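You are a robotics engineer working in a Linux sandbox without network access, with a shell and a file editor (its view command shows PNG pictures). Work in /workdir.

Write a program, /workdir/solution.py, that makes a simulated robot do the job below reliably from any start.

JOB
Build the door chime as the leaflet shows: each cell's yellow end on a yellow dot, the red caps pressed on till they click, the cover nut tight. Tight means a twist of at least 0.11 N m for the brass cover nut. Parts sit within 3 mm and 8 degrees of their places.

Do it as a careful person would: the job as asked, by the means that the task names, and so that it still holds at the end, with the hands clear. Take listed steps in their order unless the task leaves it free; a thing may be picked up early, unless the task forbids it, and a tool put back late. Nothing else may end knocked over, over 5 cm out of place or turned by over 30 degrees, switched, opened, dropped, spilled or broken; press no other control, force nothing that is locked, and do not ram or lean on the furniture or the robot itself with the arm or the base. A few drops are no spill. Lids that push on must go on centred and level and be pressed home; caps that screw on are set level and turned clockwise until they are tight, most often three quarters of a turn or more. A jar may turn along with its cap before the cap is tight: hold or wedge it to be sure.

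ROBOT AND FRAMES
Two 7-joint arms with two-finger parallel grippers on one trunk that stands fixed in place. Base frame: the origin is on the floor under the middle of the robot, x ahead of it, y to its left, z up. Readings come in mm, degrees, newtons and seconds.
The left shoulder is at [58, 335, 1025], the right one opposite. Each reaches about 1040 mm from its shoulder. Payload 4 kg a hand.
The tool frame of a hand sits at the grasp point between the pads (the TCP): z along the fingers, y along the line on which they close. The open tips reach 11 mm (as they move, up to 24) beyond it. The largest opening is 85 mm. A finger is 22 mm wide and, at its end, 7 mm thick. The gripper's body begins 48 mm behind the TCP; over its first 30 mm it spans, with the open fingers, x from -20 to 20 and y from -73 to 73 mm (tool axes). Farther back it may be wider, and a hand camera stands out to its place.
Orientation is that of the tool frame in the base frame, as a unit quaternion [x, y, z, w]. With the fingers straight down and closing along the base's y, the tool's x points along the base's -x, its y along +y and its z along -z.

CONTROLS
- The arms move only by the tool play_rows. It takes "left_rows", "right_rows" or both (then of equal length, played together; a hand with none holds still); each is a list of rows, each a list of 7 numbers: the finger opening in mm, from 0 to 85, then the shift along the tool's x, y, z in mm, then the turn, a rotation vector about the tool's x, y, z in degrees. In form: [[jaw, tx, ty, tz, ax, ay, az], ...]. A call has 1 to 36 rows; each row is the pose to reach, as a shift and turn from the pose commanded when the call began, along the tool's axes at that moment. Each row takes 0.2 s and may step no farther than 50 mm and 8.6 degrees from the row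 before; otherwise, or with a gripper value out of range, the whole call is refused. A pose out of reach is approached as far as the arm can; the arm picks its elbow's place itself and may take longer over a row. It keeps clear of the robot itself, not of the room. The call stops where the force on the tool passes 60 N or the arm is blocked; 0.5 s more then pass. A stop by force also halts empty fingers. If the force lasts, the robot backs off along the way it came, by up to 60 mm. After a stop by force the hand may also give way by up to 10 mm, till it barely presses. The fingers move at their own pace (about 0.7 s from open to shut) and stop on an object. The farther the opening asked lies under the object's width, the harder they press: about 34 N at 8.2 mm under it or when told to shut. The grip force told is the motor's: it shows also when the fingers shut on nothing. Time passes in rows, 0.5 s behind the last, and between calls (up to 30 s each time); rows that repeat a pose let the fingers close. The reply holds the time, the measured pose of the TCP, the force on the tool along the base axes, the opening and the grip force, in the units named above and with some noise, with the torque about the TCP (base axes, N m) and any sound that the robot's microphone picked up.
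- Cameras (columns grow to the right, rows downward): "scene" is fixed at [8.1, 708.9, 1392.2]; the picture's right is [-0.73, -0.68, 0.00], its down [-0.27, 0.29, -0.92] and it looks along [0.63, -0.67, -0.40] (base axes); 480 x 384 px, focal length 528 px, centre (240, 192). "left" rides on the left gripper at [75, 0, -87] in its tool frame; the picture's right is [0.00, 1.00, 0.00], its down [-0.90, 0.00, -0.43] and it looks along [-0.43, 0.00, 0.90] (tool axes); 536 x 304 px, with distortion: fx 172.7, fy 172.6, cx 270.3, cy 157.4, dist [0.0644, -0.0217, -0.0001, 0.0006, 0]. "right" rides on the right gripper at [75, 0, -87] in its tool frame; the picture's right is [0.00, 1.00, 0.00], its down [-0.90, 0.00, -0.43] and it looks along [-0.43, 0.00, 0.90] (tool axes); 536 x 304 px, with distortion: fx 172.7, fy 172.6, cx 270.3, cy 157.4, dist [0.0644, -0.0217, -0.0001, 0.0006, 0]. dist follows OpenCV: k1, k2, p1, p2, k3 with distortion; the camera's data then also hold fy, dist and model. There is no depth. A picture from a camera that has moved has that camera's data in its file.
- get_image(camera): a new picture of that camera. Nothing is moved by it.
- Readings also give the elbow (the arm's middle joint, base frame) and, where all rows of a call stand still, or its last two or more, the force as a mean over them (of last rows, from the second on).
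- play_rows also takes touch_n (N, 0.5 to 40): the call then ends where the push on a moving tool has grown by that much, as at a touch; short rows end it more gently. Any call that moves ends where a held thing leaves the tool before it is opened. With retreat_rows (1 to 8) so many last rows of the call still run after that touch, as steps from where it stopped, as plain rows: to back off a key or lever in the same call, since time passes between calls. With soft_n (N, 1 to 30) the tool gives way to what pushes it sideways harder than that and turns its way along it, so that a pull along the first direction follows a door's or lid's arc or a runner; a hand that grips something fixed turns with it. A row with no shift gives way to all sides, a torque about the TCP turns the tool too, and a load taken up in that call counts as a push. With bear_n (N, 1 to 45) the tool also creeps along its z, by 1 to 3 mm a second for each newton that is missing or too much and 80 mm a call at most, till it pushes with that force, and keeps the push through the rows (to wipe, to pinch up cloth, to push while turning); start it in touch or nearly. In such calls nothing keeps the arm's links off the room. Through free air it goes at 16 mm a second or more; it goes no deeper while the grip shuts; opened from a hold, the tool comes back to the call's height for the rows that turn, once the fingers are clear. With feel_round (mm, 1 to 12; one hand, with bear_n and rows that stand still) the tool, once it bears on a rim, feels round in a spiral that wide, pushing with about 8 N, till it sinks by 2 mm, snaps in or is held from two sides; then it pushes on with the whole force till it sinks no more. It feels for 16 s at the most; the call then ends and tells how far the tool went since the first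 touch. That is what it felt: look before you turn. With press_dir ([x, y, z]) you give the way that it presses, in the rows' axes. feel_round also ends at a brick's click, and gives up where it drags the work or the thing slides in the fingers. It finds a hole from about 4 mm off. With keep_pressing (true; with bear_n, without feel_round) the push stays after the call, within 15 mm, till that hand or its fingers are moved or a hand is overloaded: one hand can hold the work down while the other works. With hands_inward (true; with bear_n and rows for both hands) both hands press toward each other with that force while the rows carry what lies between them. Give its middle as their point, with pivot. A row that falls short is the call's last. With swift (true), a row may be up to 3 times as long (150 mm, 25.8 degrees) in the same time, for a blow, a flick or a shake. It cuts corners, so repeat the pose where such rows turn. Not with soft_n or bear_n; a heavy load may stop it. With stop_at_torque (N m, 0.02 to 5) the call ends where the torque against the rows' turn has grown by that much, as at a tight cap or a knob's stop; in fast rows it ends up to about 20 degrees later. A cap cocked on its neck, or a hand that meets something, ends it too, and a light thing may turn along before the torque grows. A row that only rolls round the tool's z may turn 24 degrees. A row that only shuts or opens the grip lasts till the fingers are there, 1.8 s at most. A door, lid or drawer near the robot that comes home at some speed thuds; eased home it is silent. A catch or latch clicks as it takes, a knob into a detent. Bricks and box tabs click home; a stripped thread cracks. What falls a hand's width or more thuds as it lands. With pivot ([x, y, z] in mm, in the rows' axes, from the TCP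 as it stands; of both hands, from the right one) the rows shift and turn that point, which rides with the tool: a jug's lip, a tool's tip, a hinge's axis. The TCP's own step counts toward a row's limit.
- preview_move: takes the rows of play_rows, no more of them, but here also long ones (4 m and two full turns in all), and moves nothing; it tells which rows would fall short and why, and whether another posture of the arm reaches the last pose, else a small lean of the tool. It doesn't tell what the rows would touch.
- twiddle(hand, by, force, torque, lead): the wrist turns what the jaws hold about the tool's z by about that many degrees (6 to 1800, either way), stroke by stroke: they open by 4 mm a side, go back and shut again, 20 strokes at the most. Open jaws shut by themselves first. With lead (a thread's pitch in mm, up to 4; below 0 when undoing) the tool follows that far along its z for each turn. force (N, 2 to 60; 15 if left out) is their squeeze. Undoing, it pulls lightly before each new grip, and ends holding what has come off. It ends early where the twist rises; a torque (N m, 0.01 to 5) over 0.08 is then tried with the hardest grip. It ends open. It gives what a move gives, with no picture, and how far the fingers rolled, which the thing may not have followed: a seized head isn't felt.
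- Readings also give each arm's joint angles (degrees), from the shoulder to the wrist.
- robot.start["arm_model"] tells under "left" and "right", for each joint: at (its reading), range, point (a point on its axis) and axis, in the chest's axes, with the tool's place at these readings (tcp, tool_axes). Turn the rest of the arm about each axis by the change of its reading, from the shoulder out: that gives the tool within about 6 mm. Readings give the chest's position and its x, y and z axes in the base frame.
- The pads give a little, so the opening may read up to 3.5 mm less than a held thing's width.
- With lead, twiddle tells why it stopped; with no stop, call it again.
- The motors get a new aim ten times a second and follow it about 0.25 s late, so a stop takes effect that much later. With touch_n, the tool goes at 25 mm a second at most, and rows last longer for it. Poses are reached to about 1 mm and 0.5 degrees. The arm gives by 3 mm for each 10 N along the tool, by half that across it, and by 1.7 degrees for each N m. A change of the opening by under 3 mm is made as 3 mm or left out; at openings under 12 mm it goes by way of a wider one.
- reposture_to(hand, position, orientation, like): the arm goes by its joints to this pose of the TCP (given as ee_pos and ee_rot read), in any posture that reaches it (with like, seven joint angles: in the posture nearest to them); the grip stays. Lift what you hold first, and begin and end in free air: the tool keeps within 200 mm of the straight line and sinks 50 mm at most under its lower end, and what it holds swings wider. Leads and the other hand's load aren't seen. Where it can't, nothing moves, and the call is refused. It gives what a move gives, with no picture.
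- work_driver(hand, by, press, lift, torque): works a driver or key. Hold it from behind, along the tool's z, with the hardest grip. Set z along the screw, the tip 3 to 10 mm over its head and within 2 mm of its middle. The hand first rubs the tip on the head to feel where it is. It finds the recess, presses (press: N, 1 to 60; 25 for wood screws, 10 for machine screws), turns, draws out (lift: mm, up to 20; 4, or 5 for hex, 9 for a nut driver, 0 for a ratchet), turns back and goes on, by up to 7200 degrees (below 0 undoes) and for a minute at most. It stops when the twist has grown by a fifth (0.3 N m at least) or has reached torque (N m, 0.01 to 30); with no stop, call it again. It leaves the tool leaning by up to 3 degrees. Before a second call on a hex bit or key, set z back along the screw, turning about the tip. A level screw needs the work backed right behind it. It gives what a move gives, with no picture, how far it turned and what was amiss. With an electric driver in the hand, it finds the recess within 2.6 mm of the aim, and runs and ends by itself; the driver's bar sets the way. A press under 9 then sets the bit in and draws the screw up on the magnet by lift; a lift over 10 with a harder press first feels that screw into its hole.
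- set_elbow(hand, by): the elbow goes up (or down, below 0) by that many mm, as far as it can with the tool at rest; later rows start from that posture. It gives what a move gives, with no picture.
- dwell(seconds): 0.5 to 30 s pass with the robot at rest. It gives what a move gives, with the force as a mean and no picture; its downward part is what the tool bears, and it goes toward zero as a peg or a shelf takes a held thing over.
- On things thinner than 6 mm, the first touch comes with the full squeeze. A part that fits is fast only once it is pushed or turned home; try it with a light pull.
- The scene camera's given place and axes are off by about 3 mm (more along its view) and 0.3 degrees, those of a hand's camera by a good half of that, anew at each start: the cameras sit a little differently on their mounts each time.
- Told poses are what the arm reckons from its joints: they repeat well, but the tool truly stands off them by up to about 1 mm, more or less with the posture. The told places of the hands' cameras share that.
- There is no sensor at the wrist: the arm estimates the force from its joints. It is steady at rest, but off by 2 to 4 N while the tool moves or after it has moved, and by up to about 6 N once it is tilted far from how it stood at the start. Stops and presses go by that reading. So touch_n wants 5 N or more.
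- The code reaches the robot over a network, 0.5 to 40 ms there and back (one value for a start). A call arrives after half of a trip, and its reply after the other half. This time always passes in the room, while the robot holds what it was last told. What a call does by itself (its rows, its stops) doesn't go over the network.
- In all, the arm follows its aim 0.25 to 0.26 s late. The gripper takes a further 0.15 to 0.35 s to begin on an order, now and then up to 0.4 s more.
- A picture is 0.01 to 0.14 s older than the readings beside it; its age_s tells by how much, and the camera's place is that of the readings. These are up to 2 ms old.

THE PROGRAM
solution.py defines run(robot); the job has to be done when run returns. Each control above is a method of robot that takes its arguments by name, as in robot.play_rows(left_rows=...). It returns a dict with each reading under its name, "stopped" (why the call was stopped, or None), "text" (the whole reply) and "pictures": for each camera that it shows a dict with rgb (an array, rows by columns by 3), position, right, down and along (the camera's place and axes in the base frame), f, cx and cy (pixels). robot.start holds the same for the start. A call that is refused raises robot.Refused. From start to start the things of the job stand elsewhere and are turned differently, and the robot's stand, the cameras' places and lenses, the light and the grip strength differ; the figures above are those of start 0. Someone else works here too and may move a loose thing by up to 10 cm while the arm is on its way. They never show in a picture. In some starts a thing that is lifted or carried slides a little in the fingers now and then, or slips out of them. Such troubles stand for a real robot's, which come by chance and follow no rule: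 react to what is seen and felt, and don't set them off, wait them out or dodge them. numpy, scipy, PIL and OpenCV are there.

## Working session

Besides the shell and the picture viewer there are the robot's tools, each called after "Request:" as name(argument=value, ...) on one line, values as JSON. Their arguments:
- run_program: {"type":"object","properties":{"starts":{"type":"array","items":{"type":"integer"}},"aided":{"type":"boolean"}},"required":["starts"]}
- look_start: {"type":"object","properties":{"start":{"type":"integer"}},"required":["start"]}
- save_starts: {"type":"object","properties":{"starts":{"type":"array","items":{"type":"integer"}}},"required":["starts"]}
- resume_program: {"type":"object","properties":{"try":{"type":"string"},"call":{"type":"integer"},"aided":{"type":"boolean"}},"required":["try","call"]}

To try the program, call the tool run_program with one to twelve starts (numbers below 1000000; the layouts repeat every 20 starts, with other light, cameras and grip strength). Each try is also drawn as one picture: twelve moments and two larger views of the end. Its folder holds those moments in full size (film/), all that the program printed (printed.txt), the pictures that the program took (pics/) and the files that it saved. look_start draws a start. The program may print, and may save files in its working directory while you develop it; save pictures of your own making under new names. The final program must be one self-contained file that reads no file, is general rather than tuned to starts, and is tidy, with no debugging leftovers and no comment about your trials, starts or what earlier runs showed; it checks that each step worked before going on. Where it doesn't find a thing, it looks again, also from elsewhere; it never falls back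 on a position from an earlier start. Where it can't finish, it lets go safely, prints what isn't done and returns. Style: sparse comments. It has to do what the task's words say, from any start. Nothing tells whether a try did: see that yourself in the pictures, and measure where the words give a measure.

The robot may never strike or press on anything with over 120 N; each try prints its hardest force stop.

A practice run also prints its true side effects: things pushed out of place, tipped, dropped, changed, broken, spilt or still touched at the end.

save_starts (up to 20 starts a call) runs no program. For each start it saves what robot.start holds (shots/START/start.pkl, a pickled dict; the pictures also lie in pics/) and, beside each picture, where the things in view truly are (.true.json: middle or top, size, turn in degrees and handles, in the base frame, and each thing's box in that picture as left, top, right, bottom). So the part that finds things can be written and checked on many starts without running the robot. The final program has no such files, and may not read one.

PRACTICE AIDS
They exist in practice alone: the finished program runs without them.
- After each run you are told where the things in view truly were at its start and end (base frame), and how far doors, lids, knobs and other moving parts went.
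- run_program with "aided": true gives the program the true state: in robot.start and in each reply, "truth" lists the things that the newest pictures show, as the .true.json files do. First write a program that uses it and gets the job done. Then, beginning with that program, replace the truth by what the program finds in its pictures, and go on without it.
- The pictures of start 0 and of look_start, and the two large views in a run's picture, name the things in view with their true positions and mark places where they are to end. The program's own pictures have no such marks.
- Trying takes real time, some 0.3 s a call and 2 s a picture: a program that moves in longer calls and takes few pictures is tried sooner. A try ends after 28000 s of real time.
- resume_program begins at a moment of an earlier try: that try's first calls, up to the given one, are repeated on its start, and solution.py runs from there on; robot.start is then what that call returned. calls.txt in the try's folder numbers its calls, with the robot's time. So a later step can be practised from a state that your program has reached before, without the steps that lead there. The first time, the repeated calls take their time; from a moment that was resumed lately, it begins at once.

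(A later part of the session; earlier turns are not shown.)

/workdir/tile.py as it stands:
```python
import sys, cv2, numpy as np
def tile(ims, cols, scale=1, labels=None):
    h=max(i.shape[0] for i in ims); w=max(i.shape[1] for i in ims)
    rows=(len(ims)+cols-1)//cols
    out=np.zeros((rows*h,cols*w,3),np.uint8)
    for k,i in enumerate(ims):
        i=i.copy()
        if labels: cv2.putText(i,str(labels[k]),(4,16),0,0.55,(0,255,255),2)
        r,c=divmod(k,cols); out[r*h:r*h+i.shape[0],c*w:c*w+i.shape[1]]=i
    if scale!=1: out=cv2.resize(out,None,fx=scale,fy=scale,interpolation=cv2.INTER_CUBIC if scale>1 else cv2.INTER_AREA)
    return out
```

```bash
cd /workdir && cat src/d_job.py src/z_debug.py
```

```text
# ---------------------------------------------------------------- the job

TRANSIT, LANE = 68.0, 45.0
# Places in the chime's frame, and the hand's pitch, from which the bench is looked over.
OVERVIEWS = {"left": [(-170, -10, 130, 0), (-340, -10, 130, 0), (-420, 130, 170, 25), (-260, 90, 160, 20)],
             "right": [(0, -20, 130, 0), (170, -10, 130, 0), (290, -10, 130, 0), (280, 130, 180, 25),
                       (190, 130, 180, 25)]}
FIXTURES = [(pose(), (230, 125, PLATE_TOP)), (pose(STUD_X), (10, 10, STUD_TOP)),
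            (pose(-30, 27.5), (100, 3, 20)), (pose(-30, -27.5), (100, 3, 20))]
KIT = {COVER: 1, LONG_BAR: 1, SHORT_BAR: 1, CLAMP: 1, COIL: 1, CELL: 4, CAP: 4, GROMMET: 4, NUT: 1}


class Failure(Exception):
    pass


def distances(points, T, size):
    p = apply(inv(T), points) - [0, 0, size[2] / 2]
    return np.linalg.norm(np.maximum(np.abs(p) - np.divide(size, 2), 0), axis=-1)


class Job:
    def __init__(self, robot):
        self.robot = robot
        self.left, self.right = Hand(robot, "left"), Hand(robot, "right")
        self.active = self.chime = self.sides = None
        self.leaflets = []
        self.needed = dict(KIT)
        self.loose = {part: [] for part in KIT}
        self.built = []

    # ------------------------------------------------------------ getting about

    def park(self, hand):
        y = 400 if hand is self.left else -330
        if self.chime is not None:
            y = self.chime[1, 3] + (430 if hand is self.left else -310)
        goal = hand.facing(pose(310, y, hand.shoulder[2] + 100), 0 if hand is self.left else -60)
        if hand.chime is None:
            hand.move(goal)
        else:
            self.travel(hand, goal, height=120)

    def use(self, hand):
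        if self.active not in (None, hand):
            self.park(self.active)
        self.active = hand

    def travel(self, hand, goal, below=24.0, height=TRANSIT, lane=LANE, jaw=None, rest=1):
        """Goes to goal above everything on the bench, keeping in front of the leaflet."""
        C = hand.chime
        ends = []
        for H in (hand.aim, goal):
            u, v, w = apply(inv(C), H[:3, 3])
            lifted = raised(H, max(0, height + below - w))
            ends.append([lifted, pose(*C[:3, 1] * min(0, lane - v)) @ lifted])
        turn = abs(hand.coordinates(goal)[6] - hand.coordinates(hand.aim)[6])
        if apart(hand.aim, goal) < 40 and turn < 20:
            way = [raised(H, max(hand.aim[2, 3], goal[2, 3]) - H[2, 3]) for H in (hand.aim, goal)]
        else:
            way = ends[0] + ends[1][::-1]
        return hand.move(*map(hand.leaned, way + [goal]), jaw=jaw, rest=rest)

    def obstacles(self, ignore=None):
        boxes = [(self.chime @ T, size) for T, size in FIXTURES]
        boxes += [(self.chime @ seat, part.size) for part, seat in self.built]
        boxes += [(T, part.size) for part in KIT for T in self.likely(part) if T is not ignore]
        return boxes

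    def awkwardness(self, hand, poses, gap, ignore=None):
        """A cost for each pose of the hand: out of reach, near a joint's stop, near other things."""
        points = np.array([apply(H, envelope(gap)) for H in poses])
        cost = np.zeros(len(poses))
        for T, size in self.obstacles(ignore):
            if apart(T, poses[0]) < 250:
                cost += 40 * np.maximum(3 - distances(points, T, size).min(1), 0)
        for leaflet in self.leaflets:
            cost += 8 * np.maximum(16 - distances(points, *leaflet).min(1), 0)
        for k, H in enumerate(poses):
            roll = hand.roll(H)
            cost[k] += 2 * max(0, -hand.slack(raised(H, 25)))
            cost[k] += 0.5 * max(0, 15 - roll, roll - 320) + 8 * max(0, -5 - roll, roll - 330)
            cost[k] += abs(hand.coordinates(H)[6]) / 30
        return cost

    # ------------------------------------------------------------ finding the way round

    def find_chime(self):
        hand = self.right
        for x, y in ((400, -70), (480, -70), (400, -220), (400, 80)):
            hand.move(hand.facing(pose(x, y, hand.shoulder[2] + 90)), jaw=85, rest=1)
            view = hand.look()
            for z in hand.shoulder[2] - np.array([120, 150, 90, 180]):
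                for rough, in candidates(view, PLATE, np.array([x + 80, y, z]), 280):
                    fit = lying([view], PLATE, rough, 8, 30)
                    fit = lying([view], PLATE, fit.pose, 4, 10)
                    if fit.score > 0.7 and fit.support > 60:
                        return fit.pose @ pose(yaw=180 * (np.sin(np.radians(yaw_of(fit.pose))) > 0))
        raise Failure("the chime's base was not found")

    def calibrate(self, hand):
        """Feels the base's height, then fits camera mount and base to views from four sides."""
        self.use(hand)
        hand.chime = self.chime
        bed = hand.facing(self.chime @ pose(-30, 0, BED_TOP + 24))
        self.travel(hand, raised(bed, 20), jaw=0)
        self.touch(hand, raised(bed, -20), slack=35)
        C = raised(self.chime, hand.at[2, 3] - bed[2, 3])
        views = []
        for k in range(4):
            H = hand.facing(C @ pose(-30 * hand.sign, 0, 100)) @ pose(yaw=hand.sign * 90 * k)
            hand.move(*([] if k else [raised(hand.aim, 60)]), hand.leaned(H), jaw=85, rest=2)
            views.append(hand.look())
        hand.mount, hand.chime = fit_mount(views, C)
        log("mount", hand.side, hand.mount, untwist(hand.chime), [lying([v], PLATE, hand.chime, 2).score for v in views])  #D
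        return views

    def touch(self, hand, goal, slack=1e9, force=7, step=10):
        """Moves towards goal until the hand meets something within slack of it."""
        for _ in range(3):
            stopped = hand.move(goal, step=step, touch_n=force)
            if not stopped or np.linalg.norm(hand.at[:3, 3] - goal[:3, 3]) < slack:
                break
        return stopped

    def read_dots(self, views):
        """Turns the chime's frame so that the dots lie in the cradles, and tells each one's side."""
        def yellow(C):
            return np.array([[np.mean([share(view, "brass", apply(C, cylinder(5, BED_TOP, BED_TOP, x, y)))
                                       for view in views]) for y in (-DOT_Y, DOT_Y)] for x in CRADLES])

        turn = max(pose(), pose(yaw=180), key=lambda T: np.ptp(yellow(self.right.chime @ T), axis=1).sum())
        self.chime = self.right.chime = self.right.chime @ turn
        log("dots", yellow(self.chime).tolist())  #D
        return np.where(yellow(self.chime).argmax(1), 1, -1)

    def overviews(self, hand, shift=0):
        self.use(hand)
        views = []
        for u, v, w, pitch in OVERVIEWS[hand.side]:
            H = hand.facing(hand.chime @ pose(u + shift, v, w)) @ twist([0, 0, 0, 0, -pitch, 0])
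            self.travel(hand, H, jaw=85, lane=130 if hand.aim[2, 3] > H[2, 3] - 55 else LANE, rest=2)
            views.append(hand.look())
        return views

    def find_leaflets(self, views):
        """Leaning boxes for the leaflets, from the white along their feet."""
        us, vs = np.arange(-640, 320, 4), np.arange(80, 170, 2)
        grid = apply(self.chime, np.dstack([*np.meshgrid(us, vs), np.zeros((len(vs), len(us)))]))
        white, count = 0, 1e-6
        for view in views:
            colour, seen = view.colours_at(grid)
            seen &= np.linalg.norm(grid - view.eye, axis=2) < 400
            white, count = white + likeness(colour, "white") * seen, count + seen
        white = white / count > 0.4
        foot = int(np.argmax(white[:, us > -300].sum(1) > 50))
        runs = ndimage.label(ndimage.binary_closing(white[max(foot - 4, 0):foot + 5].any(0), np.ones(5)))[0]
        for run, in ndimage.find_objects(runs):
            u0, u1 = us[run][0] - 2, us[run][-1] + 2
            if u1 - u0 > 60:
                T = self.chime @ pose((u0 + u1) / 2, vs[foot] - 3) @ twist([0, 0, 0, -23, 0, 0])
                self.leaflets.append((T @ pose(0, 100, -100), (u1 - u0, 200, 400)))
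                log("leaflet", u0, u1, vs[foot])  #D

    def likely(self, part):
        return self.loose[part][:self.needed[part]]

    def spot(self, view, part, centre, radius):
        """Sightings of loose parts of this kind: those on the bench and on no other known thing."""
        solids = [apply(T, box(length, 0, 100, height, 0, -width / 2)) for T, (length, width, height) in self.leaflets]
        solids += [solids_of(PLATE, self.chime)] + [solids_of(p, self.chime @ T) for p, T in self.built]
        solids += [solids_of(p, T) for p in KIT if p.size[0] > part.size[0] for T in self.likely(p)]
        free = view.without(solids)
        fits = []
        for fit in sightings(view, part, np.r_[centre[:2], self.chime[2, 3]], radius):
            middle = apply(fit.pose, [[[0, 0, part.size[2] / 2]]])
            ring = apply(fit.pose, cylinder(part.size[0] + 24, 0, 0))
            if free.colours_at(middle)[1].all() and (part.period or share(free, "wood", ring) > 0.5):
                fits.append(fit)
        return fits

    def take_stock(self, views, parts):
        for part in parts:
            heaps = []
            for view in views:
                for fit in self.spot(view, part, apply(view.tool, [-30, 0, 0]), 240):
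                    heap = next((h for h in heaps if apart(h[0].pose, fit.pose) < 12), [])
                    if not heap:
                        heaps.append(heap)
                    heap.append(fit)
            heaps.sort(key=lambda heap: -sum(fit.score ** 2 for fit in heap))
            self.loose[part] = [max(heap, key=lambda fit: fit.support * fit.score).pose for heap in heaps]
            log("stock", part.name, [(np.round(h[0].pose[:2, 3]).tolist(), [round(f.score, 1) for f in h]) for h in heaps])  #D

    def prepare(self):
        self.park(self.left)
        self.chime = self.find_chime()
        self.active = self.right
        self.sides = self.read_dots(self.calibrate(self.right))
        views = self.overviews(self.right)
        self.calibrate(self.left)
        views += self.overviews(self.left)
        self.find_leaflets(views)
        self.take_stock(views, KIT)

    def search(self, part, shift):
        hands = sorted((self.left, self.right), key=lambda hand: hand is not self.active)
        for hand in hands:
            self.take_stock(self.overviews(hand, shift), [part])
            if self.loose[part]:
                break

    # ------------------------------------------------------------ taking a part

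    def plan(self, hand, part, T, seat):
        """The best grip for taking the part from T to its seat, and what it costs."""
        options = []
        for pitch in (0, 4, 8, 13, -4, -8):
            grips = [part.grip(yaw, pitch) for yaw in part.turns]
            taking = self.awkwardness(hand, [T @ G for G in grips], part.width + 10, T)
            placing = self.awkwardness(hand, [self.chime @ seat @ G for G in grips], part.width + 4)
            cost = taking + (placing if part.period == 360 else placing.min()) + 2.5 * abs(pitch)
            options.append((cost.min() + 4 * (hand is not self.active), grips[cost.argmin()]))
            if cost.min() < 2.5 * abs(pitch) + 10:
                break
        return min(options, key=lambda option: option[0])

    def fetch(self, part, seat):
        """Takes one loose part of this kind. Returns the hand, and its pose in the part's frame."""
        searches = 0
        for _ in range(12):
            if not self.loose[part]:
                if searches == 3:
                    break
                self.search(part, (0, 60, -60)[searches])
                searches += 1
                continue
            cost, G, hand, T = min(((*self.plan(hand, part, T, seat), hand, T) for T in self.likely(part)
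                                    for hand in (self.left, self.right)), key=lambda option: option[0])
            log("plan", part.name, hand.side, cost, (inv(self.chime) @ T)[:3, 3], untwist(G))  #D
            TAG[0] = "hover " + part.name  #D
            self.use(hand)
            self.travel(hand, raised(T @ G, part.size[2] - part.tips + 22), jaw=part.width + 10, rest=2)
            view = hand.look()
            now = self.identify(view, part, T)
            self.loose[part] = [P for P in self.loose[part] if P is not T]
            if now is None:
                continue
            if apart(now, T) < 8 and abs(wrap(yaw_of(now) - yaw_of(T))) < 10:
                G = self.grasp(hand, part, now, G)
                if G is not None:
                    return hand, G
            self.loose[part].insert(0, now)
        raise Failure(f"no {part.name} could be found and picked up")

    def identify(self, view, part, T):
        """The part that was last seen at T, as it lies now."""
        others = [P for P in self.likely(part) if P is not T]
        for radius in (20, 130):
            fits = [fit for fit in self.spot(view, part, T[:3, 3], radius)
                    if all(apart(fit.pose, P) > 10 for P in others)]
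            if fits:
                now = max(fits, key=lambda fit: fit.score - apart(fit.pose, T) / 500).pose
                log("seen", untwist(inv(T) @ now), [f.score for f in fits])  #D
                if part.period != 360:
                    turn = wrap(yaw_of(now) - yaw_of(T), part.period) if part.period else 0
                    now = pose(*now[:3, 3], yaw_of(T) + turn)
                return now
        log("not seen")  #D
        return None

    def grasp(self, hand, part, T, G):
        goal = hand.leaned(T @ G)
        hand.move(hand.leaned(raised(goal, part.size[2] - part.tips + 4)))
        if part.period == 0:
            self.touch(hand, raised(goal, -part.tips - 4), slack=12)
            log("bench", hand.at[2, 3] - goal[2, 3] + part.tips)  #D
            T = raised(T, hand.at[2, 3] - goal[2, 3] + part.tips)
            hand.move(hand.leaned(T @ G))
        else:
            self.touch(hand, goal)
        TAG[0] = "open " + part.name  #D
        view = hand.look()  #D
        fit = lying([view], part, T, 4)  #D
        log("open", untwist(inv(T) @ fit.pose), fit.score, fit.sigma)  #D
        hand.set_jaw(max(0, part.width - 9))
        if hand.gap < part.width - 5 or hand.gap > part.width + 3:
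            hand.set_jaw(part.width + 10)
            hand.rise(part.size[2] + 20)
            return None
        TAG[0] = "gripped " + part.name  #D
        view = hand.look()
        if part.period == 0:
            T, G = T @ pose(yaw=yaw_of(G)), pose(yaw=-yaw_of(G)) @ G
        fit = lying([view], part, T, 4)
        log("gripped", untwist(inv(T) @ fit.pose), fit.score, fit.sigma, "G", untwist(inv(fit.pose) @ hand.at))  #D
        G = inv(fit.pose) @ hand.at
        hand.rise(12, step=6)
        return G

    # ------------------------------------------------------------ putting it in

    def refit_chime(self, hand, view, carried=()):
        solids = [solids_of(part, hand.chime @ T) for part, T in self.built] + list(carried)
        fit = Fit([view.without(solids)], PLATE.shape, hand.chime, [0.7, 0.7, 0.5, 0, 0, 0.2], 2.5)
        log("chime", untwist(inv(hand.chime) @ fit.pose), fit.score, fit.support, fit.sigma)  #D
        return fit.pose if fit.score > 0.5 else hand.chime

    def offer(self, hand, part, seat, G, height):
        """Carries the part to this height over its seat. Returns the hand's pose for seating it."""
        if part.period != 360:
            seats = [seat @ pose(yaw=yaw) for yaw in part.turns]
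            seat = seats[self.awkwardness(hand, [self.chime @ S @ G for S in seats], part.width + 4).argmin()]
        below = max(24, G[2, 3])
        self.travel(hand, raised(hand.chime @ seat @ G, height), below, lane=10 if part is COVER else LANE, rest=2)
        TAG[0] = "offer " + part.name  #D
        view = hand.look()
        T = hand.at @ inv(G)
        spread = [2, 0.5, 2, 1, 3, 1] if part.period else [2, 0.5, 0, 0, 0, 0]
        fit = Fit([view], part.shape, T, spread, 4)
        log("held", untwist(inv(T) @ fit.pose), fit.score, fit.support, fit.sigma)  #D
        C = self.refit_chime(hand, view, [solids_of(part, fit.pose)])
        if part.period:
            G = inv(fit.pose) @ hand.at
        return C @ seat @ G

    def install(self, part, seat, entry, drop=0.0):
        hand, G = self.fetch(part, seat)
        goal = self.offer(hand, part, seat, G, entry + 9)
        hand.move(raised(goal, entry + 5), step=3, rest=1)
        hand.move(raised(goal, entry + 2.5), step=3, rest=1)
        log("over", untwist(inv(goal) @ hand.at))  #D
        self.touch(hand, raised(goal, drop or -3), step=4)
        log("down", untwist(inv(goal) @ hand.at))  #D
        if hand.at[2, 3] - goal[2, 3] > drop + 1.5:
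            TAG[0] = "stuck " + part.name  #D
            hand.look()  #D
            hand.move(rest=2, bear_n=12, feel_round=3)
            log("felt", untwist(inv(goal) @ hand.at))  #D
        hand.set_jaw(part.width + 4)
        hand.rise(part.size[2] + 10)
        TAG[0] = "placed " + part.name  #D
        view = hand.look()
        T = goal @ inv(G)
        fit = lying([view], part, T, 4)
        log("placed", part.name, untwist(inv(T) @ fit.pose), fit.score)  #D
        self.needed[part] -= 1
        self.built.append((part, seat))
        return hand

    def press(self, hand, x, y, z, force):
        self.use(hand)
        goal = hand.facing(hand.chime @ pose(x, y, z + 24))
        self.travel(hand, raised(goal, 12), jaw=0)
        self.touch(hand, raised(goal, -3), slack=14)
        hand.move(rest=8, bear_n=force)
        log("pressed", hand.at[2, 3] - goal[2, 3])  #D
        hand.rise(15)

    def build(self):
        self.prepare()
        for x, side in zip(CRADLES, self.sides):
            self.install(CELL, pose(x, 0, BED_TOP, 90 * side), 9)
        self.install(CLAMP, pose(-30, 0, 26), 9.5)
        self.install(COIL, pose(90, 0, PLATE_TOP, 90), 8)
        for x, y in PINS:
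            self.install(GROMMET, pose(x, y, COLLAR_TOP), 22)
        self.install(LONG_BAR, pose(0, 45, 24), 12, 3)
        self.install(SHORT_BAR, pose(0, -45, 24), 12, 3)
        for x, y in PINS:
            self.install(CAP, pose(x, y, 28), 8)
        for x, y in PINS:
            self.press(self.right, x, y, 40, 40)
        self.install(COVER, pose(0, 0, PLATE_TOP), 16)
        hand, G = self.fetch(NUT, pose(STUD_X, 0, 47))
        goal = self.offer(hand, NUT, pose(STUD_X, 0, 47), G, 20)
        hand.move(raised(goal, 15), step=3, rest=1)
        self.touch(hand, goal, step=3)
        for _ in range(2):
            reply = self.robot.twiddle(hand=hand.side, by=1080, force=15, torque=0.15, lead=1.0)
            hand.read(reply)
            hand.aim, hand.jaw = hand.at, hand.gap
            trace(hand, goal, reply, None)  #D
            log(reply["text"][-600:])  #D
        hand.rise(30)
        hand.look()
        self.park(hand)


def run(robot):
    Job(robot).build()


import pickle, time, sys
np.set_printoptions(precision=2, suppress=True, linewidth=220)
_t0 = time.time(); _n = [0, 0]; TAG = ['']; _f = open('log.txt', 'w')
def log(*a):
    print(f"[{time.time() - _t0:4.0f} c{_n[1]}]", *[round(float(x), 2) if isinstance(x, (float, np.floating)) else x for x in a], file=_f); _f.flush()
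def keep(hand, reply, view):
    _n[0] += 1; _n[1] += 1
    d = dict(picture=reply["pictures"][hand.side], mount=hand.mount, tool=view.tool, gap=view.gap, wood=hand.wood, side=hand.side, chime=hand.chime, tag=TAG[0], truth=reply.get('truth'))
    d['picture'] = dict(d['picture']); d['picture']['rgb'] = cv2.imencode('.png', np.ascontiguousarray(d['picture']['rgb']))[1].tobytes()
    pickle.dump(d, open(f"v{_n[0]:03d}.pkl", "wb")); view.n = _n[0]
    log(f"  view {_n[0]} {hand.side} {TAG[0]}")
def trace(hand, goal, reply, options):
    _n[1] += 1
    C = hand.chime if hand.chime is not None else np.eye(4)
    sound = [l for l in reply["text"].split("\n") if ':' not in l or not l.startswith(('time', 'left', 'right', 'chest'))]
    log(f"    {hand.side[0]} at", (inv(C) @ hand.at)[:3, 3], f"yaw {yaw_of(hand.at):.0f} tilt {tilt_of(hand.at):.1f} err", C[:3, :3].T @ (hand.at[:3, 3] - goal[:3, 3]), "F", C[:3, :3].T @ hand.force, "gap", hand.gap, hand.squeeze,
        "j7", reply[hand.side + "_joint angles"][6], options or '', ' | '.join(s[:200].replace('the force on the tool changed by as much as was asked; the commanded pose now lies on the row\'s line, as far along as the tool got', 'TOUCH') for s in sound))
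```

```bash
cd /workdir && ls runs runs/008_start3 | head -60; cat t6.py t9.py; python3 t6.py 008_start3 0.9 4 22 47 58 64 76 82 87 93 99 111 123 129 130 88 94
```

```text
runs:
002_start1
003_start0
004_start5
005_start5
006_start14
006_start6
007_start14
007_start6
008_start3
008_start5

runs/008_start3:
calls.txt
film
film.png
log.txt
pics
printed.txt
solution.py
v001.pkl
v002.pkl
v003.pkl
v004.pkl
v005.pkl
v006.pkl
v007.pkl
v008.pkl
v009.pkl
v010.pkl
v011.pkl
v012.pkl
v013.pkl
v014.pkl
v015.pkl
v016.pkl
v017.pkl
v018.pkl
v019.pkl
v020.pkl
v021.pkl
v022.pkl
v023.pkl
v024.pkl
v025.pkl
v026.pkl
v027.pkl
v028.pkl
v029.pkl
v030.pkl
v031.pkl
v032.pkl
v033.pkl
v034.pkl
v035.pkl
v036.pkl
v037.pkl
v038.pkl
v039.pkl
v040.pkl
import glob,pickle,time,sys
for f in sorted(glob.glob('src/[abcd]_*.py')): exec(compile(open(f).read(),f,'exec'))
from tile import tile
np.set_printoptions(precision=2,suppress=True,linewidth=200)
def log(*a): print(*a)
def load(run,n,mount=None):
    d=pickle.load(open(glob.glob(f'runs/{run}*')[0]+f'/v{n:03d}.pkl','rb')); p=d['picture']; p['rgb']=cv2.imdecode(np.frombuffer(p['rgb'],np.uint8),1)
    v=View(p,d['mount'] if mount is None else mount,d['tool'],d['gap'],d['wood']); v.d=d; v.n=n; v.C=d['chime']; return v
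def draw(v,items=(),sc=2,reach=1.5,mask=True):
    im=cv2.resize(v.rgb[...,::-1].astype(np.uint8),None,fx=sc,fy=sc,interpolation=cv2.INTER_CUBIC)
    if mask:
        cs,_=cv2.findContours(cv2.resize(v.clear,None,fx=sc,fy=sc,interpolation=cv2.INTER_NEAREST),cv2.RETR_LIST,cv2.CHAIN_APPROX_NONE); cv2.drawContours(im,cs,-1,(255,0,255),1)
    for shape,T in items:
        p,n,ed,w=find_edges(v,shape,T,reach); uv=v.project(apply(T,p))
        for a,b,k in zip(uv,ed,w):
            ok=np.linalg.norm(a-b)<.7 and k>.2
            cv2.circle(im,tuple(np.round((a+.5)*sc-.5).astype(int)),1 if sc>2 else 0,(0,255,0) if ok else (0,0,255),-1)
    return np.ascontiguousarray(im[::-1,::-1])
if __name__=='__main__':
    run=sys.argv[1]; sc=float(sys.argv[2]); cols=int(sys.argv[3]); ns=[int(a) for a in sys.argv[4:]]
    cv2.imwrite('mine/o.png',tile([draw(load(run,n),sc=sc,mask=False) for n in ns],cols,1,ns))
from t6 import *
def crop(v,items,P,sc=4,w=60,h=45):
    im=draw(v,items,sc)[::-1,::-1]; u,r=((v.project(P)+.5)*sc).astype(int); u=np.clip(u,w*sc,im.shape[1]-w*sc); r=np.clip(r,h*sc,im.shape[0]-h*sc)
    return np.ascontiguousarray(im[r-h*sc:r+h*sc,u-w*sc:u+w*sc][::-1,::-1])
if __name__=='__main__':
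  ims=[]
  for run,n,part,c in [('007_start14',17,CELL,(626,150)),('007_start14',15,CELL,(626,150)),('007_start6',17,CELL,(460,250)),('007_start14',9,COVER,(783,-325)),('007_start14',7,COVER,(783,-325)),('007_start14',9,COIL,(660,-245)),('007_start14',8,COIL,(660,-245)),('007_start6',9,COIL,(520,-225)),('007_start14',9,NUT,(660,-380)),('007_start14',8,NUT,(660,-380)),('007_start6',6,NUT,(332,-52)),('007_start6',2,NUT,(332,-52))]:
    v=load(run,n); cs=candidates(v,part,np.r_[c,905.+part.rests[0]],100 if part is CELL else 40); items=[]
    for T in cs:
        f=lying([v],part,T,4); m=[round(share(v,a,apply(T,p)),2) for a,p in part.marks]
        print(run,n,part.name,T[:2,3],round(yaw_of(T)),m,'->',f.pose[:2,3],round(yaw_of(f.pose)),round(f.score,2))
        if all(x>.4 for x in m): items.append((part.shape,f.pose))
    P=np.r_[c,915.]; ims.append(crop(v,items,P,w=58))
    l=v.rgb.copy(); v.rgb=np.dstack([likeness(v.colour,part.patch[0])*255]*3); ims.append(crop(v,[],P,w=58))
  cv2.imwrite('mine/o.png',tile(ims,6,0.7))
```

```bash
cd /workdir && grep -v '^\[.*\]     [lr] at' runs/008_start5/log.txt | grep -v '  view' | cut -c1-220 | head -170
```

```text
[  24 c13] mount right [-0.08  2.68 -0.57 -0.1  -0.12 -0.07] [422.52 -85.47 904.7    0.     0.   -89.92] [0.9620689655172414, 1.0, 0.939799331103679, 0.9581881533101045]
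[  24 c13] dots [[0.0, 0.37250407156534493], [0.3314965544268489, 0.0], [0.0, 0.43822353333234787], [0.4101181470323354, 0.0]]
[  61 c35] mount left [ 1.86 -1.45 -0.23  0.02  0.12  0.04] [423.45 -84.5  904.6    0.     0.   -89.87] [0.9787234042553191, 0.9768339768339769, 0.9547038327526133, 0.9368421052631579]
[  77 c44] leaflet -634 -514 106
[  77 c44] leaflet -326 94 106
[  79 c44] stock cover [([632.0, -325.0], [0.9, 0.9])]
[  83 c44] stock long bar [([451.0, -333.0], [0.6, 0.7])]
[  87 c44] stock short bar [([400.0, -337.0], [0.7, 0.6])]
[  90 c44] stock clamp [([353.0, -342.0], [1.0, 1.0])]
[  91 c44] stock coil [([516.0, -273.0], [0.7, 0.6, 0.6, 0.6])]
[  92 c44] stock cell [([474.0, 126.0], [0.8, 0.6, 0.7, 0.7]), ([474.0, 81.0], [0.8, 0.6, 0.6, 0.7]), ([476.0, 217.0], [0.6, 0.8, 0.5]), ([476.0, 172.0], [0.7, 0.6, 0.6])]
[  92 c44] stock cap [([391.0, -233.0], [1.0, 1.0, 0.9]), ([327.0, -224.0], [1.0, 1.0]), ([337.0, 278.0], [1.0, 1.0]), ([379.0, 185.0], [0.7, 1.0])]
[  92 c44] stock grommet [([342.0, 61.0], [1.0, 1.0, 1.0]), ([396.0, 78.0], [1.0, 1.0]), ([328.0, -149.0], [1.0, 1.0]), ([371.0, 249.0], [1.0, 1.0]), ([721.0, 405.0], [0.5, 0.4]), ([541.0, -180.0], [0.4])]
[  93 c44] stock nut [([505.0, -431.0], [0.8, 0.7, 0.7])]
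[  93 c44] plan cell left 0.01 [-166.8    51.93    5.  ] [ 0.   0.  27.5  0.   0.   0. ]
[ 108 c46] seen [ 1.3   1.8   0.   -0.   -0.    0.29] [0.49230769230769234]
[ 110 c49] open [ 0.52 -0.49 -0.    0.    0.   -2.85] 0.53 [0.19 0.12 0.   0.   0.   0.43]
[ 113 c51] gripped [ 0.4   0.91 -0.    0.    0.    1.17] 0.59 [0.22 0.19 0.   0.   0.   0.52] G [-0.43 -1.21 27.8   0.    0.23 -1.22]
[ 118 c54] held [ 0.84 -0.56 -1.78  0.31  1.79 -0.3 ] 0.8 33 [0.95 0.19 1.34 0.97 1.43 0.43]
[ 118 c54] chime [-0.46 -0.16  0.07  0.   -0.   -0.02] 0.87 267 [0.1  0.12 0.19 0.   0.   0.03]
[ 121 c56] over [ 1.04 -0.2  10.98  0.17 -0.03 -0.11]
[ 123 c57] down [ 0.07 -0.17  1.1   0.17 -0.03 -0.11]
[ 126 c60] placed cell [ 0.84 -0.86 -0.    0.    0.   -1.13] 0.6
[ 126 c60] plan cell left 86.02 [-258.12   54.7     5.  ] [ 0.   0.  27.5  0.   0.   0. ]
[ 129 c62] seen [-1.62  0.76 -0.    0.    0.    1.42] [0.5606060606060606]
[ 131 c65] open [ 0.83 -0.93 -0.    0.    0.   -1.86] 0.44 [0.22 0.13 0.   0.   0.   0.46]
[ 135 c67] gripped [ 1.    0.75 -0.   -0.    0.    1.71] 0.56 [0.22 0.16 0.   0.   0.   0.48] G [-1.04 -0.52 27.8  -0.46  0.01 -1.63]
[ 147 c71] held [-0.63 -0.32 -2.27  0.17  2.08  0.41] 0.49 20 [0.97 0.26 1.35 0.97 1.56 0.66]
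[ 147 c71] chime [-0.29 -0.55 -0.04 -0.    0.    0.12] 0.78 236 [0.08 0.12 0.18 0.   0.   0.04]
[ 149 c73] over [ 0.23 -0.32 11.4   0.02  0.12 -0.15]
[ 152 c74] down [0.25 0.59 1.8  0.02 0.23 0.42]
[ 184 c76] felt [-2.97 -0.24 -5.09  0.27  0.46  1.45]
[ 189 c79] placed cell [-3.4   1.34  0.   -0.   -0.    0.12] 0.54
[ 189 c79] plan cell left 80.05 [-303.6    53.72    5.  ] [ 0.   0.  27.5  0.   0.   0. ]
[ 196 c82] seen [-1.2   0.78 -0.    0.   -0.    1.1 ] [0.5151515151515151]
[ 199 c85] open [ 1.28  0.12 -0.   -0.    0.   -0.48] 0.53 [0.21 0.11 0.   0.   0.   0.44]
[ 201 c87] gripped [ 1.91 -0.03 -0.    0.    0.    0.85] 0.56 [0.19 0.21 0.   0.   0.   0.57] G [-1.79 -0.1  27.4   0.11 -0.   -0.94]
[ 208 c90] held [ 0.02 -0.04 -1.9   0.02  2.15 -0.19] 0.79 27 [0.98 0.2  1.36 0.97 1.57 0.47]
[ 208 c90] chime [-3.12  2.42  0.19  0.    0.   -0.65] 0.93 263 [0.06 0.19 0.24 0.   0.   0.03]
[ 211 c92] over [ 0.54  0.12 11.78  0.13  0.09 -0.22]
[ 213 c93] down [ 0.51 -0.59  2.38  0.01 -0.03 -0.22]
[ 249 c95] felt [-0.27 -0.11 -4.6  -0.44 -0.26 -0.21]
[ 253 c98] placed cell [ 1.11  1.87 -0.    0.   -0.   -4.82] 0.27
[ 253 c98] plan cell left 86.05 [-214.27   54.49    5.  ] [ 0.   0.  27.5  0.   0.   0. ]
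[ 256 c100] seen [-0.26  0.75 -0.    0.   -0.    1.55] [0.6060606060606061]
[ 258 c103] open [ 1.3  -0.89 -0.    0.    0.   -3.08] 0.4 [0.26 0.14 0.   0.   0.   0.41]
[ 261 c105] gripped [ 1.63  0.46 -0.    0.    0.    1.2 ] 0.57 [0.2  0.17 0.   0.   0.   0.47] G [-1.85 -0.52 27.4   0.11 -0.12 -1.34]
[ 274 c109] held [-0.66 -0.28 -2.57  0.12  1.41  0.17] 0.54 21 [1.   0.29 1.35 0.98 1.64 0.74]
[ 274 c109] chime [ 0.03  1.   -0.35  0.   -0.   -1.36] 0.46 134 [0.54 0.18 0.4  0.   0.   0.04]
[ 277 c111] over [-0.18 -0.12 11.87 -0.12 -0.19  0.23]
[ 279 c112] down [ 0.3   0.19  3.76  0.33  0.16 -0.35]
[ 300 c114] felt [ 3.67 -1.33 -2.43  0.33  0.5   0.22]
[ 304 c117] placed cell [ 3.65 -0.36 -0.   -0.   -0.    6.73] 0.42
[ 304 c117] plan clamp right 59.82 [256.5  -70.02  12.  ] [  1.67  -0.    26.21   6.28  -0.   179.89]
[ 312 c120] seen [-0.37 -0.45  0.   -0.   -0.   -0.05] [0.9775280898876404]
[ 314 c123] open [ 0.1   0.33  0.    0.   -0.   -0.02] 0.99 [0.08 0.04 0.   0.   0.   0.05]
[ 318 c125] gripped [ 0.23  0.03  0.    0.   -0.    0.1 ] 0.96 [0.09 0.05 0.   0.   0.   0.05] G [   1.51    0.26   26.6    -6.36    0.04 -179.78]
[ 325 c128] held [-0.05 -0.33  0.07  0.2  -0.59  0.04] 0.74 105 [0.13 0.15 1.69 0.96 0.91 0.07]
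[ 325 c128] chime [-1.45 -1.8  -0.17 -0.   -0.   -1.79] 0.99 211 [0.1  0.08 0.37 0.   0.   0.05]
[ 328 c130] over [ 1.41  0.57 12.48 -0.27  0.1  -0.05]
[ 330 c131] down [ 0.18  0.33  2.25  0.13  0.19 -0.23]
[ 359 c133] felt [-5.75 -5.14  0.14  0.26 -0.29 -1.21]
[ 363 c136] placed clamp [ 5.18 14.51 -0.   -0.   -0.   14.51] 0.11
[ 363 c136] plan coil right 122.55 [187.63  92.41  -0.  ] [  0.     0.    40.58   0.     0.   180.  ]
[ 366 c138] seen [-5.43  0.05  0.    0.   -0.   -0.11] [0.42758620689655175]
[ 369 c141] open [-1.2  -0.04 -0.   -0.   -0.    0.19] 0.3 [0.17 0.09 0.   0.   0.   0.56]
[ 372 c143] gripped [-1.32  1.68 -0.    0.   -0.   -0.54] 0.26 [0.22 0.29 0.   0.   0.   0.98] G [   1.2    -1.63   40.     -0.25    0.03 -179.42]
[ 382 c146] held [ 0.09 -0.09  0.76  0.72 -0.31  0.5 ] 0.33 37 [0.81 0.27 1.01 0.65 1.42 0.54]
[ 382 c146] chime [-2.93 -2.93  0.99 -0.    0.    0.46] 0.18 47 [0.27 0.32 0.29 0.   0.   0.17]
[ 385 c148] over [-0.06 -0.09 10.76 -0.13  0.01 -0.39]
[ 388 c149] down [ 0.32 -0.32  8.66 -0.13  0.12 -0.39]
[ 438 c151] felt [ 3.12  0.36  8.12  0.33  0.12 -1.31]
[ 445 c154] placed coil [-1.42  2.15  0.   -0.   -0.   -1.12] 0.28
[ 445 c154] plan grommet right 0.0 [-334.9   -51.11   -0.  ] [ 0.   0.  25.5  0.   0.   0. ]
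[ 451 c157] seen [-0.17 -0.3   0.   -0.    0.   -0.  ] [1.0]
[ 456 c159] bench 0.3
[ 458 c161] open [ 0.16  0.25  0.   -0.    0.    0.  ] 0.84 [0.14 0.16 0.   0.   0.   0.  ]
[ 462 c163] gripped [-0.11 -1.69  0.   -0.   -0.    0.  ] 0.92 [0.21 0.56 0.   0.   0.   0.  ] G [-0.14  1.14 25.7  -0.23 -0.23  0.34]
[ 470 c166] held [-0.22  0.04 -0.   -0.   -0.   -0.  ] 0.9 9 [0.21 0.37 0.   0.   0.   0.  ]
[ 470 c166] chime [ 0.9  -2.43 -0.29 -0.   -0.    0.39] 0.14 45 [0.21 0.11 0.39 0.   0.   0.06]
[ 473 c168] over [-0.1  -0.12 24.2  -0.    0.   -0.08]
[ 476 c169] down [ 0.29 -0.01 21.   -0.    0.   -0.08]
[ 498 c171] felt [-2.05  7.9  20.84  0.34  0.23  0.26]
[ 505 c174] placed grommet [-4.58 -0.43 -0.    0.   -0.    0.  ] 0.36
[ 505 c174] plan grommet right 0.0 [ 63.44 -95.57   0.  ] [ 0.   0.  25.5  0.   0.   0. ]
[ 509 c176] seen [ -5.69 -29.    -0.     0.    -0.     0.  ] [1.0]
[ 509 c176] plan grommet right 0.0 [  92.43 -101.3     0.  ] [ 0.   0.  25.5  0.   0.   0. ]
[ 511 c178] seen [-0.09  0.06  0.    0.   -0.    0.  ] [1.0]
[ 514 c180] bench 0.2
[ 515 c182] open [ 0.13  0.21  0.   -0.    0.   -0.  ] 0.74 [0.15 0.18 0.   0.   0.   0.  ]
[ 519 c184] gripped [ 0.1  -0.88 -0.    0.   -0.   -0.  ] 0.92 [0.2  0.59 0.   0.   0.   0.  ] G [ 0.15  0.27 25.3  -0.    0.   -0.34]
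[ 526 c187] held [-0.06 -0.07 -0.    0.   -0.   -0.  ] 0.83 10 [0.2  0.38 0.   0.   0.   0.  ]
[ 526 c187] chime [-0.69 -0.05  0.39 -0.    0.    0.08] 0.06 19 [0.48 0.22 0.4  0.   0.   0.11]
[ 529 c189] over [-0.35  0.43 23.8   0.   -0.   -0.08]
[ 535 c190] down [ 1.05 -0.26 -1.7   0.   -0.   -0.2 ]
[ 544 c193] placed grommet [-3.56  0.51 -0.   -0.   -0.   -0.  ] 1.0
[ 545 c193] plan grommet right 0.0 [-164.81  -25.25   -0.  ] [ 0.   0.  25.5  0.   0.   0. ]
[ 548 c195] seen [-0.78 -0.04  0.   -0.   -0.    0.  ] [1.0]
[ 550 c197] bench 0.2
[ 551 c199] open [-0.02 -0.24  0.   -0.    0.   -0.  ] 0.77 [0.14 0.18 0.   0.   0.   0.  ]
[ 555 c201] gripped [ 0.1  -0.62 -0.    0.   -0.   -0.  ] 0.83 [0.19 0.5  0.   0.   0.   0.  ] G [-0.45  0.56 25.7  -0.   -0.11  0.  ]
[ 560 c204] held [ 0.81  0.07  0.   -0.    0.   -0.  ] 0.5 6 [0.38 0.38 0.   0.   0.   0.  ]
[ 560 c204] chime [-0.39 -0.98 -0.2   0.    0.   -0.16] 0.06 10 [0.36 0.46 0.42 0.   0.   0.18]
[ 563 c206] over [ 0.34  0.38 24.   -0.   -0.   -0.08]
[ 567 c207] down [ 0.1   0.28  6.3  -0.    0.    0.03]
[ 614 c209] felt [-3.33 -7.12 -5.89  0.23 -0.34  0.37]
[ 620 c212] placed grommet [-5.11 -4.15 -0.    0.   -0.    0.  ] 0.24
[ 620 c212] plan grommet right 0.0 [-147.57  -78.97   -0.  ] [ 0.   0.  25.5  0.   0.   0. ]
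[ 623 c214] seen [-0.55 -0.25  0.   -0.   -0.   -0.  ] [1.0]
[ 625 c216] bench 0.1
[ 626 c218] open [-0.38  0.08  0.   -0.    0.    0.  ] 0.68 [0.15 0.19 0.   0.   0.   0.  ]
[ 630 c220] gripped [-0.43 -0.11 -0.   -0.   -0.    0.  ] 0.83 [0.2  0.51 0.   0.   0.   0.  ] G [ 0.25  0.88 25.4   0.    0.11  0.34]
[ 636 c223] held [-0.04 -0.14 -0.    0.   -0.   -0.  ] 0.92 11 [0.2  0.36 0.   0.   0.   0.  ]
[ 636 c223] chime [ 0.04 -3.28 -0.63  0.    0.   -0.8 ] 0.44 82 [0.64 0.31 0.47 0.   0.   0.1 ]
[ 640 c225] over [-0.47  0.16 24.7   0.   -0.   -0.08]
[ 644 c226] down [-0.05 -1.24 10.3  -0.11  0.   -0.08]
[ 745 c228] felt [ 0.28 -2.14 -6.8   0.34 -0.23 -1.92]
[ 753 c231] placed grommet [-3.64 -1.75 -0.   -0.   -0.   -0.  ] 0.97
[ 753 c231] plan long bar right 149.95 [248.38  28.24  12.  ] [  5.4   -0.    24.36  20.38  -0.   178.84]
[ 757 c233] seen [ 0.22 -0.93  0.    0.    0.   -0.22] [0.66796875]
[ 759 c236] open [ 0.11  0.37  0.   -0.    0.   -0.27] 0.57 [0.05 0.06 0.   0.   0.   0.05]
[ 763 c238] gripped [ 0.17 -0.71  0.    0.    0.   -0.19] 0.68 [0.06 0.06 0.   0.   0.   0.05] G [  5.76   0.71  23.8   20.75  -0.01 178.75]
[ 779 c242] held [ 0.99  0.94 -1.57 -0.18  0.19 -0.14] 0.78 187 [0.06 0.07 0.25 0.93 0.15 0.05]
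[ 779 c242] chime [-0.    0.15 -0.06  0.    0.    0.  ] 0.06 4 [0.7  0.49 0.45 0.   0.   0.2 ]
[ 783 c244] over [ 3.47 -0.72 13.68  0.11  0.15  0.29]
[ 787 c245] down [ 2.03 -0.5  10.12  0.   -0.1   0.06]
[ 860 c247] felt [ 1.53 -2.7   9.3   0.04 -0.35 -3.13]
[ 868 c250] placed long bar [ 0.92 -0.99  0.   -0.    0.   -1.98] 0.19
[ 868 c250] plan short bar right 149.95 [252.78 -22.38  12.  ] [  5.4   -0.    24.36  20.38  -0.   178.84]
[ 875 c253] seen [-0.55 -0.55 -0.    0.   -0.   -0.25] [0.6285714285714286]
[ 877 c256] open [ 0.97 -0.19 -0.   -0.   -0.    0.11] 0.61 [0.12 0.05 0.   0.   0.   0.06]
[ 880 c258] gripped [ 1.62 -0.66  0.    0.    0.   -0.19] 0.61 [0.07 0.06 0.   0.   0.   0.06] G [  3.59   0.81  24.3   20.15   0.41 178.86]
[ 888 c261] held [-0.89 -0.07 -1.68  0.02  0.94  0.11] 0.76 145 [0.17 0.08 0.31 0.93 0.23 0.07]
[ 888 c261] chime [ 0.    0.08 -0.01  0.   -0.   -0.01] 0.0 0 [0.7  0.67 0.5  0.   0.   0.2 ]
[ 892 c263] over [ 2.34 -0.16 13.87  0.22  0.06  0.1 ]
[ 895 c264] down [1.61 0.42 9.94 0.22 0.06 0.1 ]
[ 963 c266] felt [ 2.51 -1.18  9.34  0.22 -0.09  1.73]
[ 972 c269] placed short bar [ 1.29 -3.57 -0.   -0.   -0.    4.78] 0.15
[ 973 c269] plan cap right 58.48 [-363.46  -84.91   -0.  ] [-1.67  0.   26.21  0.   -4.    0.  ]
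[ 977 c271] seen [-0.02  0.24  0.    0.   -0.    0.  ] [0.9565217391304348]
[ 979 c273] bench 67.59
[ 980 c275] open [0. 0. 0. 0. 0. 0.] 0.0 [6. 6. 0. 0. 0. 0.]
[ 985 c278] plan cap right 58.48 [146.48 -32.01  -0.  ] [-1.67  0.   26.21  0.   -4.    0.  ]
[ 990 c280] seen [ 0.43  0.17 -0.   -0.   -0.    0.  ] [0.9615384615384616]
[ 992 c282] bench 0.29
[ 994 c284] open [-0.63  0.26 -0.   -0.   -0.    0.  ] 0.85 [0.17 0.16 0.   0.   0.   0.  ]
[ 996 c286] gripped [-0.68 -0.33 -0.    0.   -0.   -0.  ] 0.94 [0.22 0.43 0.   0.   0.   0.  ] G [-1.16  0.16 25.71 -0.   -4.13 -0.11]
[1004 c289] held [ 0.18  0.03 -0.    0.   -0.    0.  ] 0.78 14 [0.31 0.27 0.   0.   0.   0.  ]
[1004 c289] chime [-0.53  0.79  0.14 -0.    0.    0.07] 0.1 22 [0.32 0.17 0.41 0.   0.   0.08]
[1007 c291] over [ 0.58  0.25 10.38 -0.01 -0.   -0.08]
[1010 c292] down [-0.23 -0.25 -3.5  -0.12 -0.   -0.08]
[1015 c295] placed cap [-5.3  -5.94 -0.   -0.   -0.   -0.  ] 0.38
[1016 c295] plan cap right 58.48 [-363.71  -84.93   -0.  ] [-1.67  0.   26.21  0.   -4.    0.  ]
[1019 c297] seen [ 0.13 -0.19  0.    0.   -0.   -0.  ] [0.8260869565217391]
[1021 c299] bench 67.59
[1022 c301] open [0. 0. 0. 0. 0. 0.] 0.0 [6. 6. 0. 0. 0. 0.]
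[1027 c304] plan cap right 58.48 [-363.52  -84.81   -0.  ] [-1.67  0.   26.21  0.   -4.    0.  ]
[1029 c306] seen [-0.68  0.41  0.    0.   -0.   -0.  ] [0.9473684210526315]
[1031 c308] bench 100.69
[1032 c310] open [0. 0. 0. 0. 0. 0.] 0.0 [6. 6. 0. 0. 0. 0.]
[1037 c313] plan cap right 58.48 [-363.92  -85.48   -0.  ] [-1.67  0.   26.21  0.   -4.    0.  ]
[1039 c315] seen [ 0.25 -0.61 -0.    0.   -0.   -0.  ] [1.0]
[1041 c317] bench 119.59
[1044 c319] open [0. 0. 0. 0. 0. 0.] 0.0 [6. 6. 0. 0. 0. 0.]
[1049 c322] plan cap right 58.48 [-363.31  -85.23   -0.  ] [-1.67  0.   26.21  0.   -4.    0.  ]
[1051 c324] seen [ 0.41 -0.09 -0.   -0.   -0.    0.  ] [1.0]
[1053 c326] bench 101.69
[1054 c328] open [0. 0. 0. 0. 0. 0.] 0.0 [6. 6. 0. 0. 0. 0.]
[1059 c331] plan cap right 58.48 [-363.22  -84.82   -0.  ] [-1.67  0.   26.21  0.   -4.    0.  ]
[1061 c333] seen [-0.22  0.24 -0.    0.   -0.    0.  ] [1.0]
```

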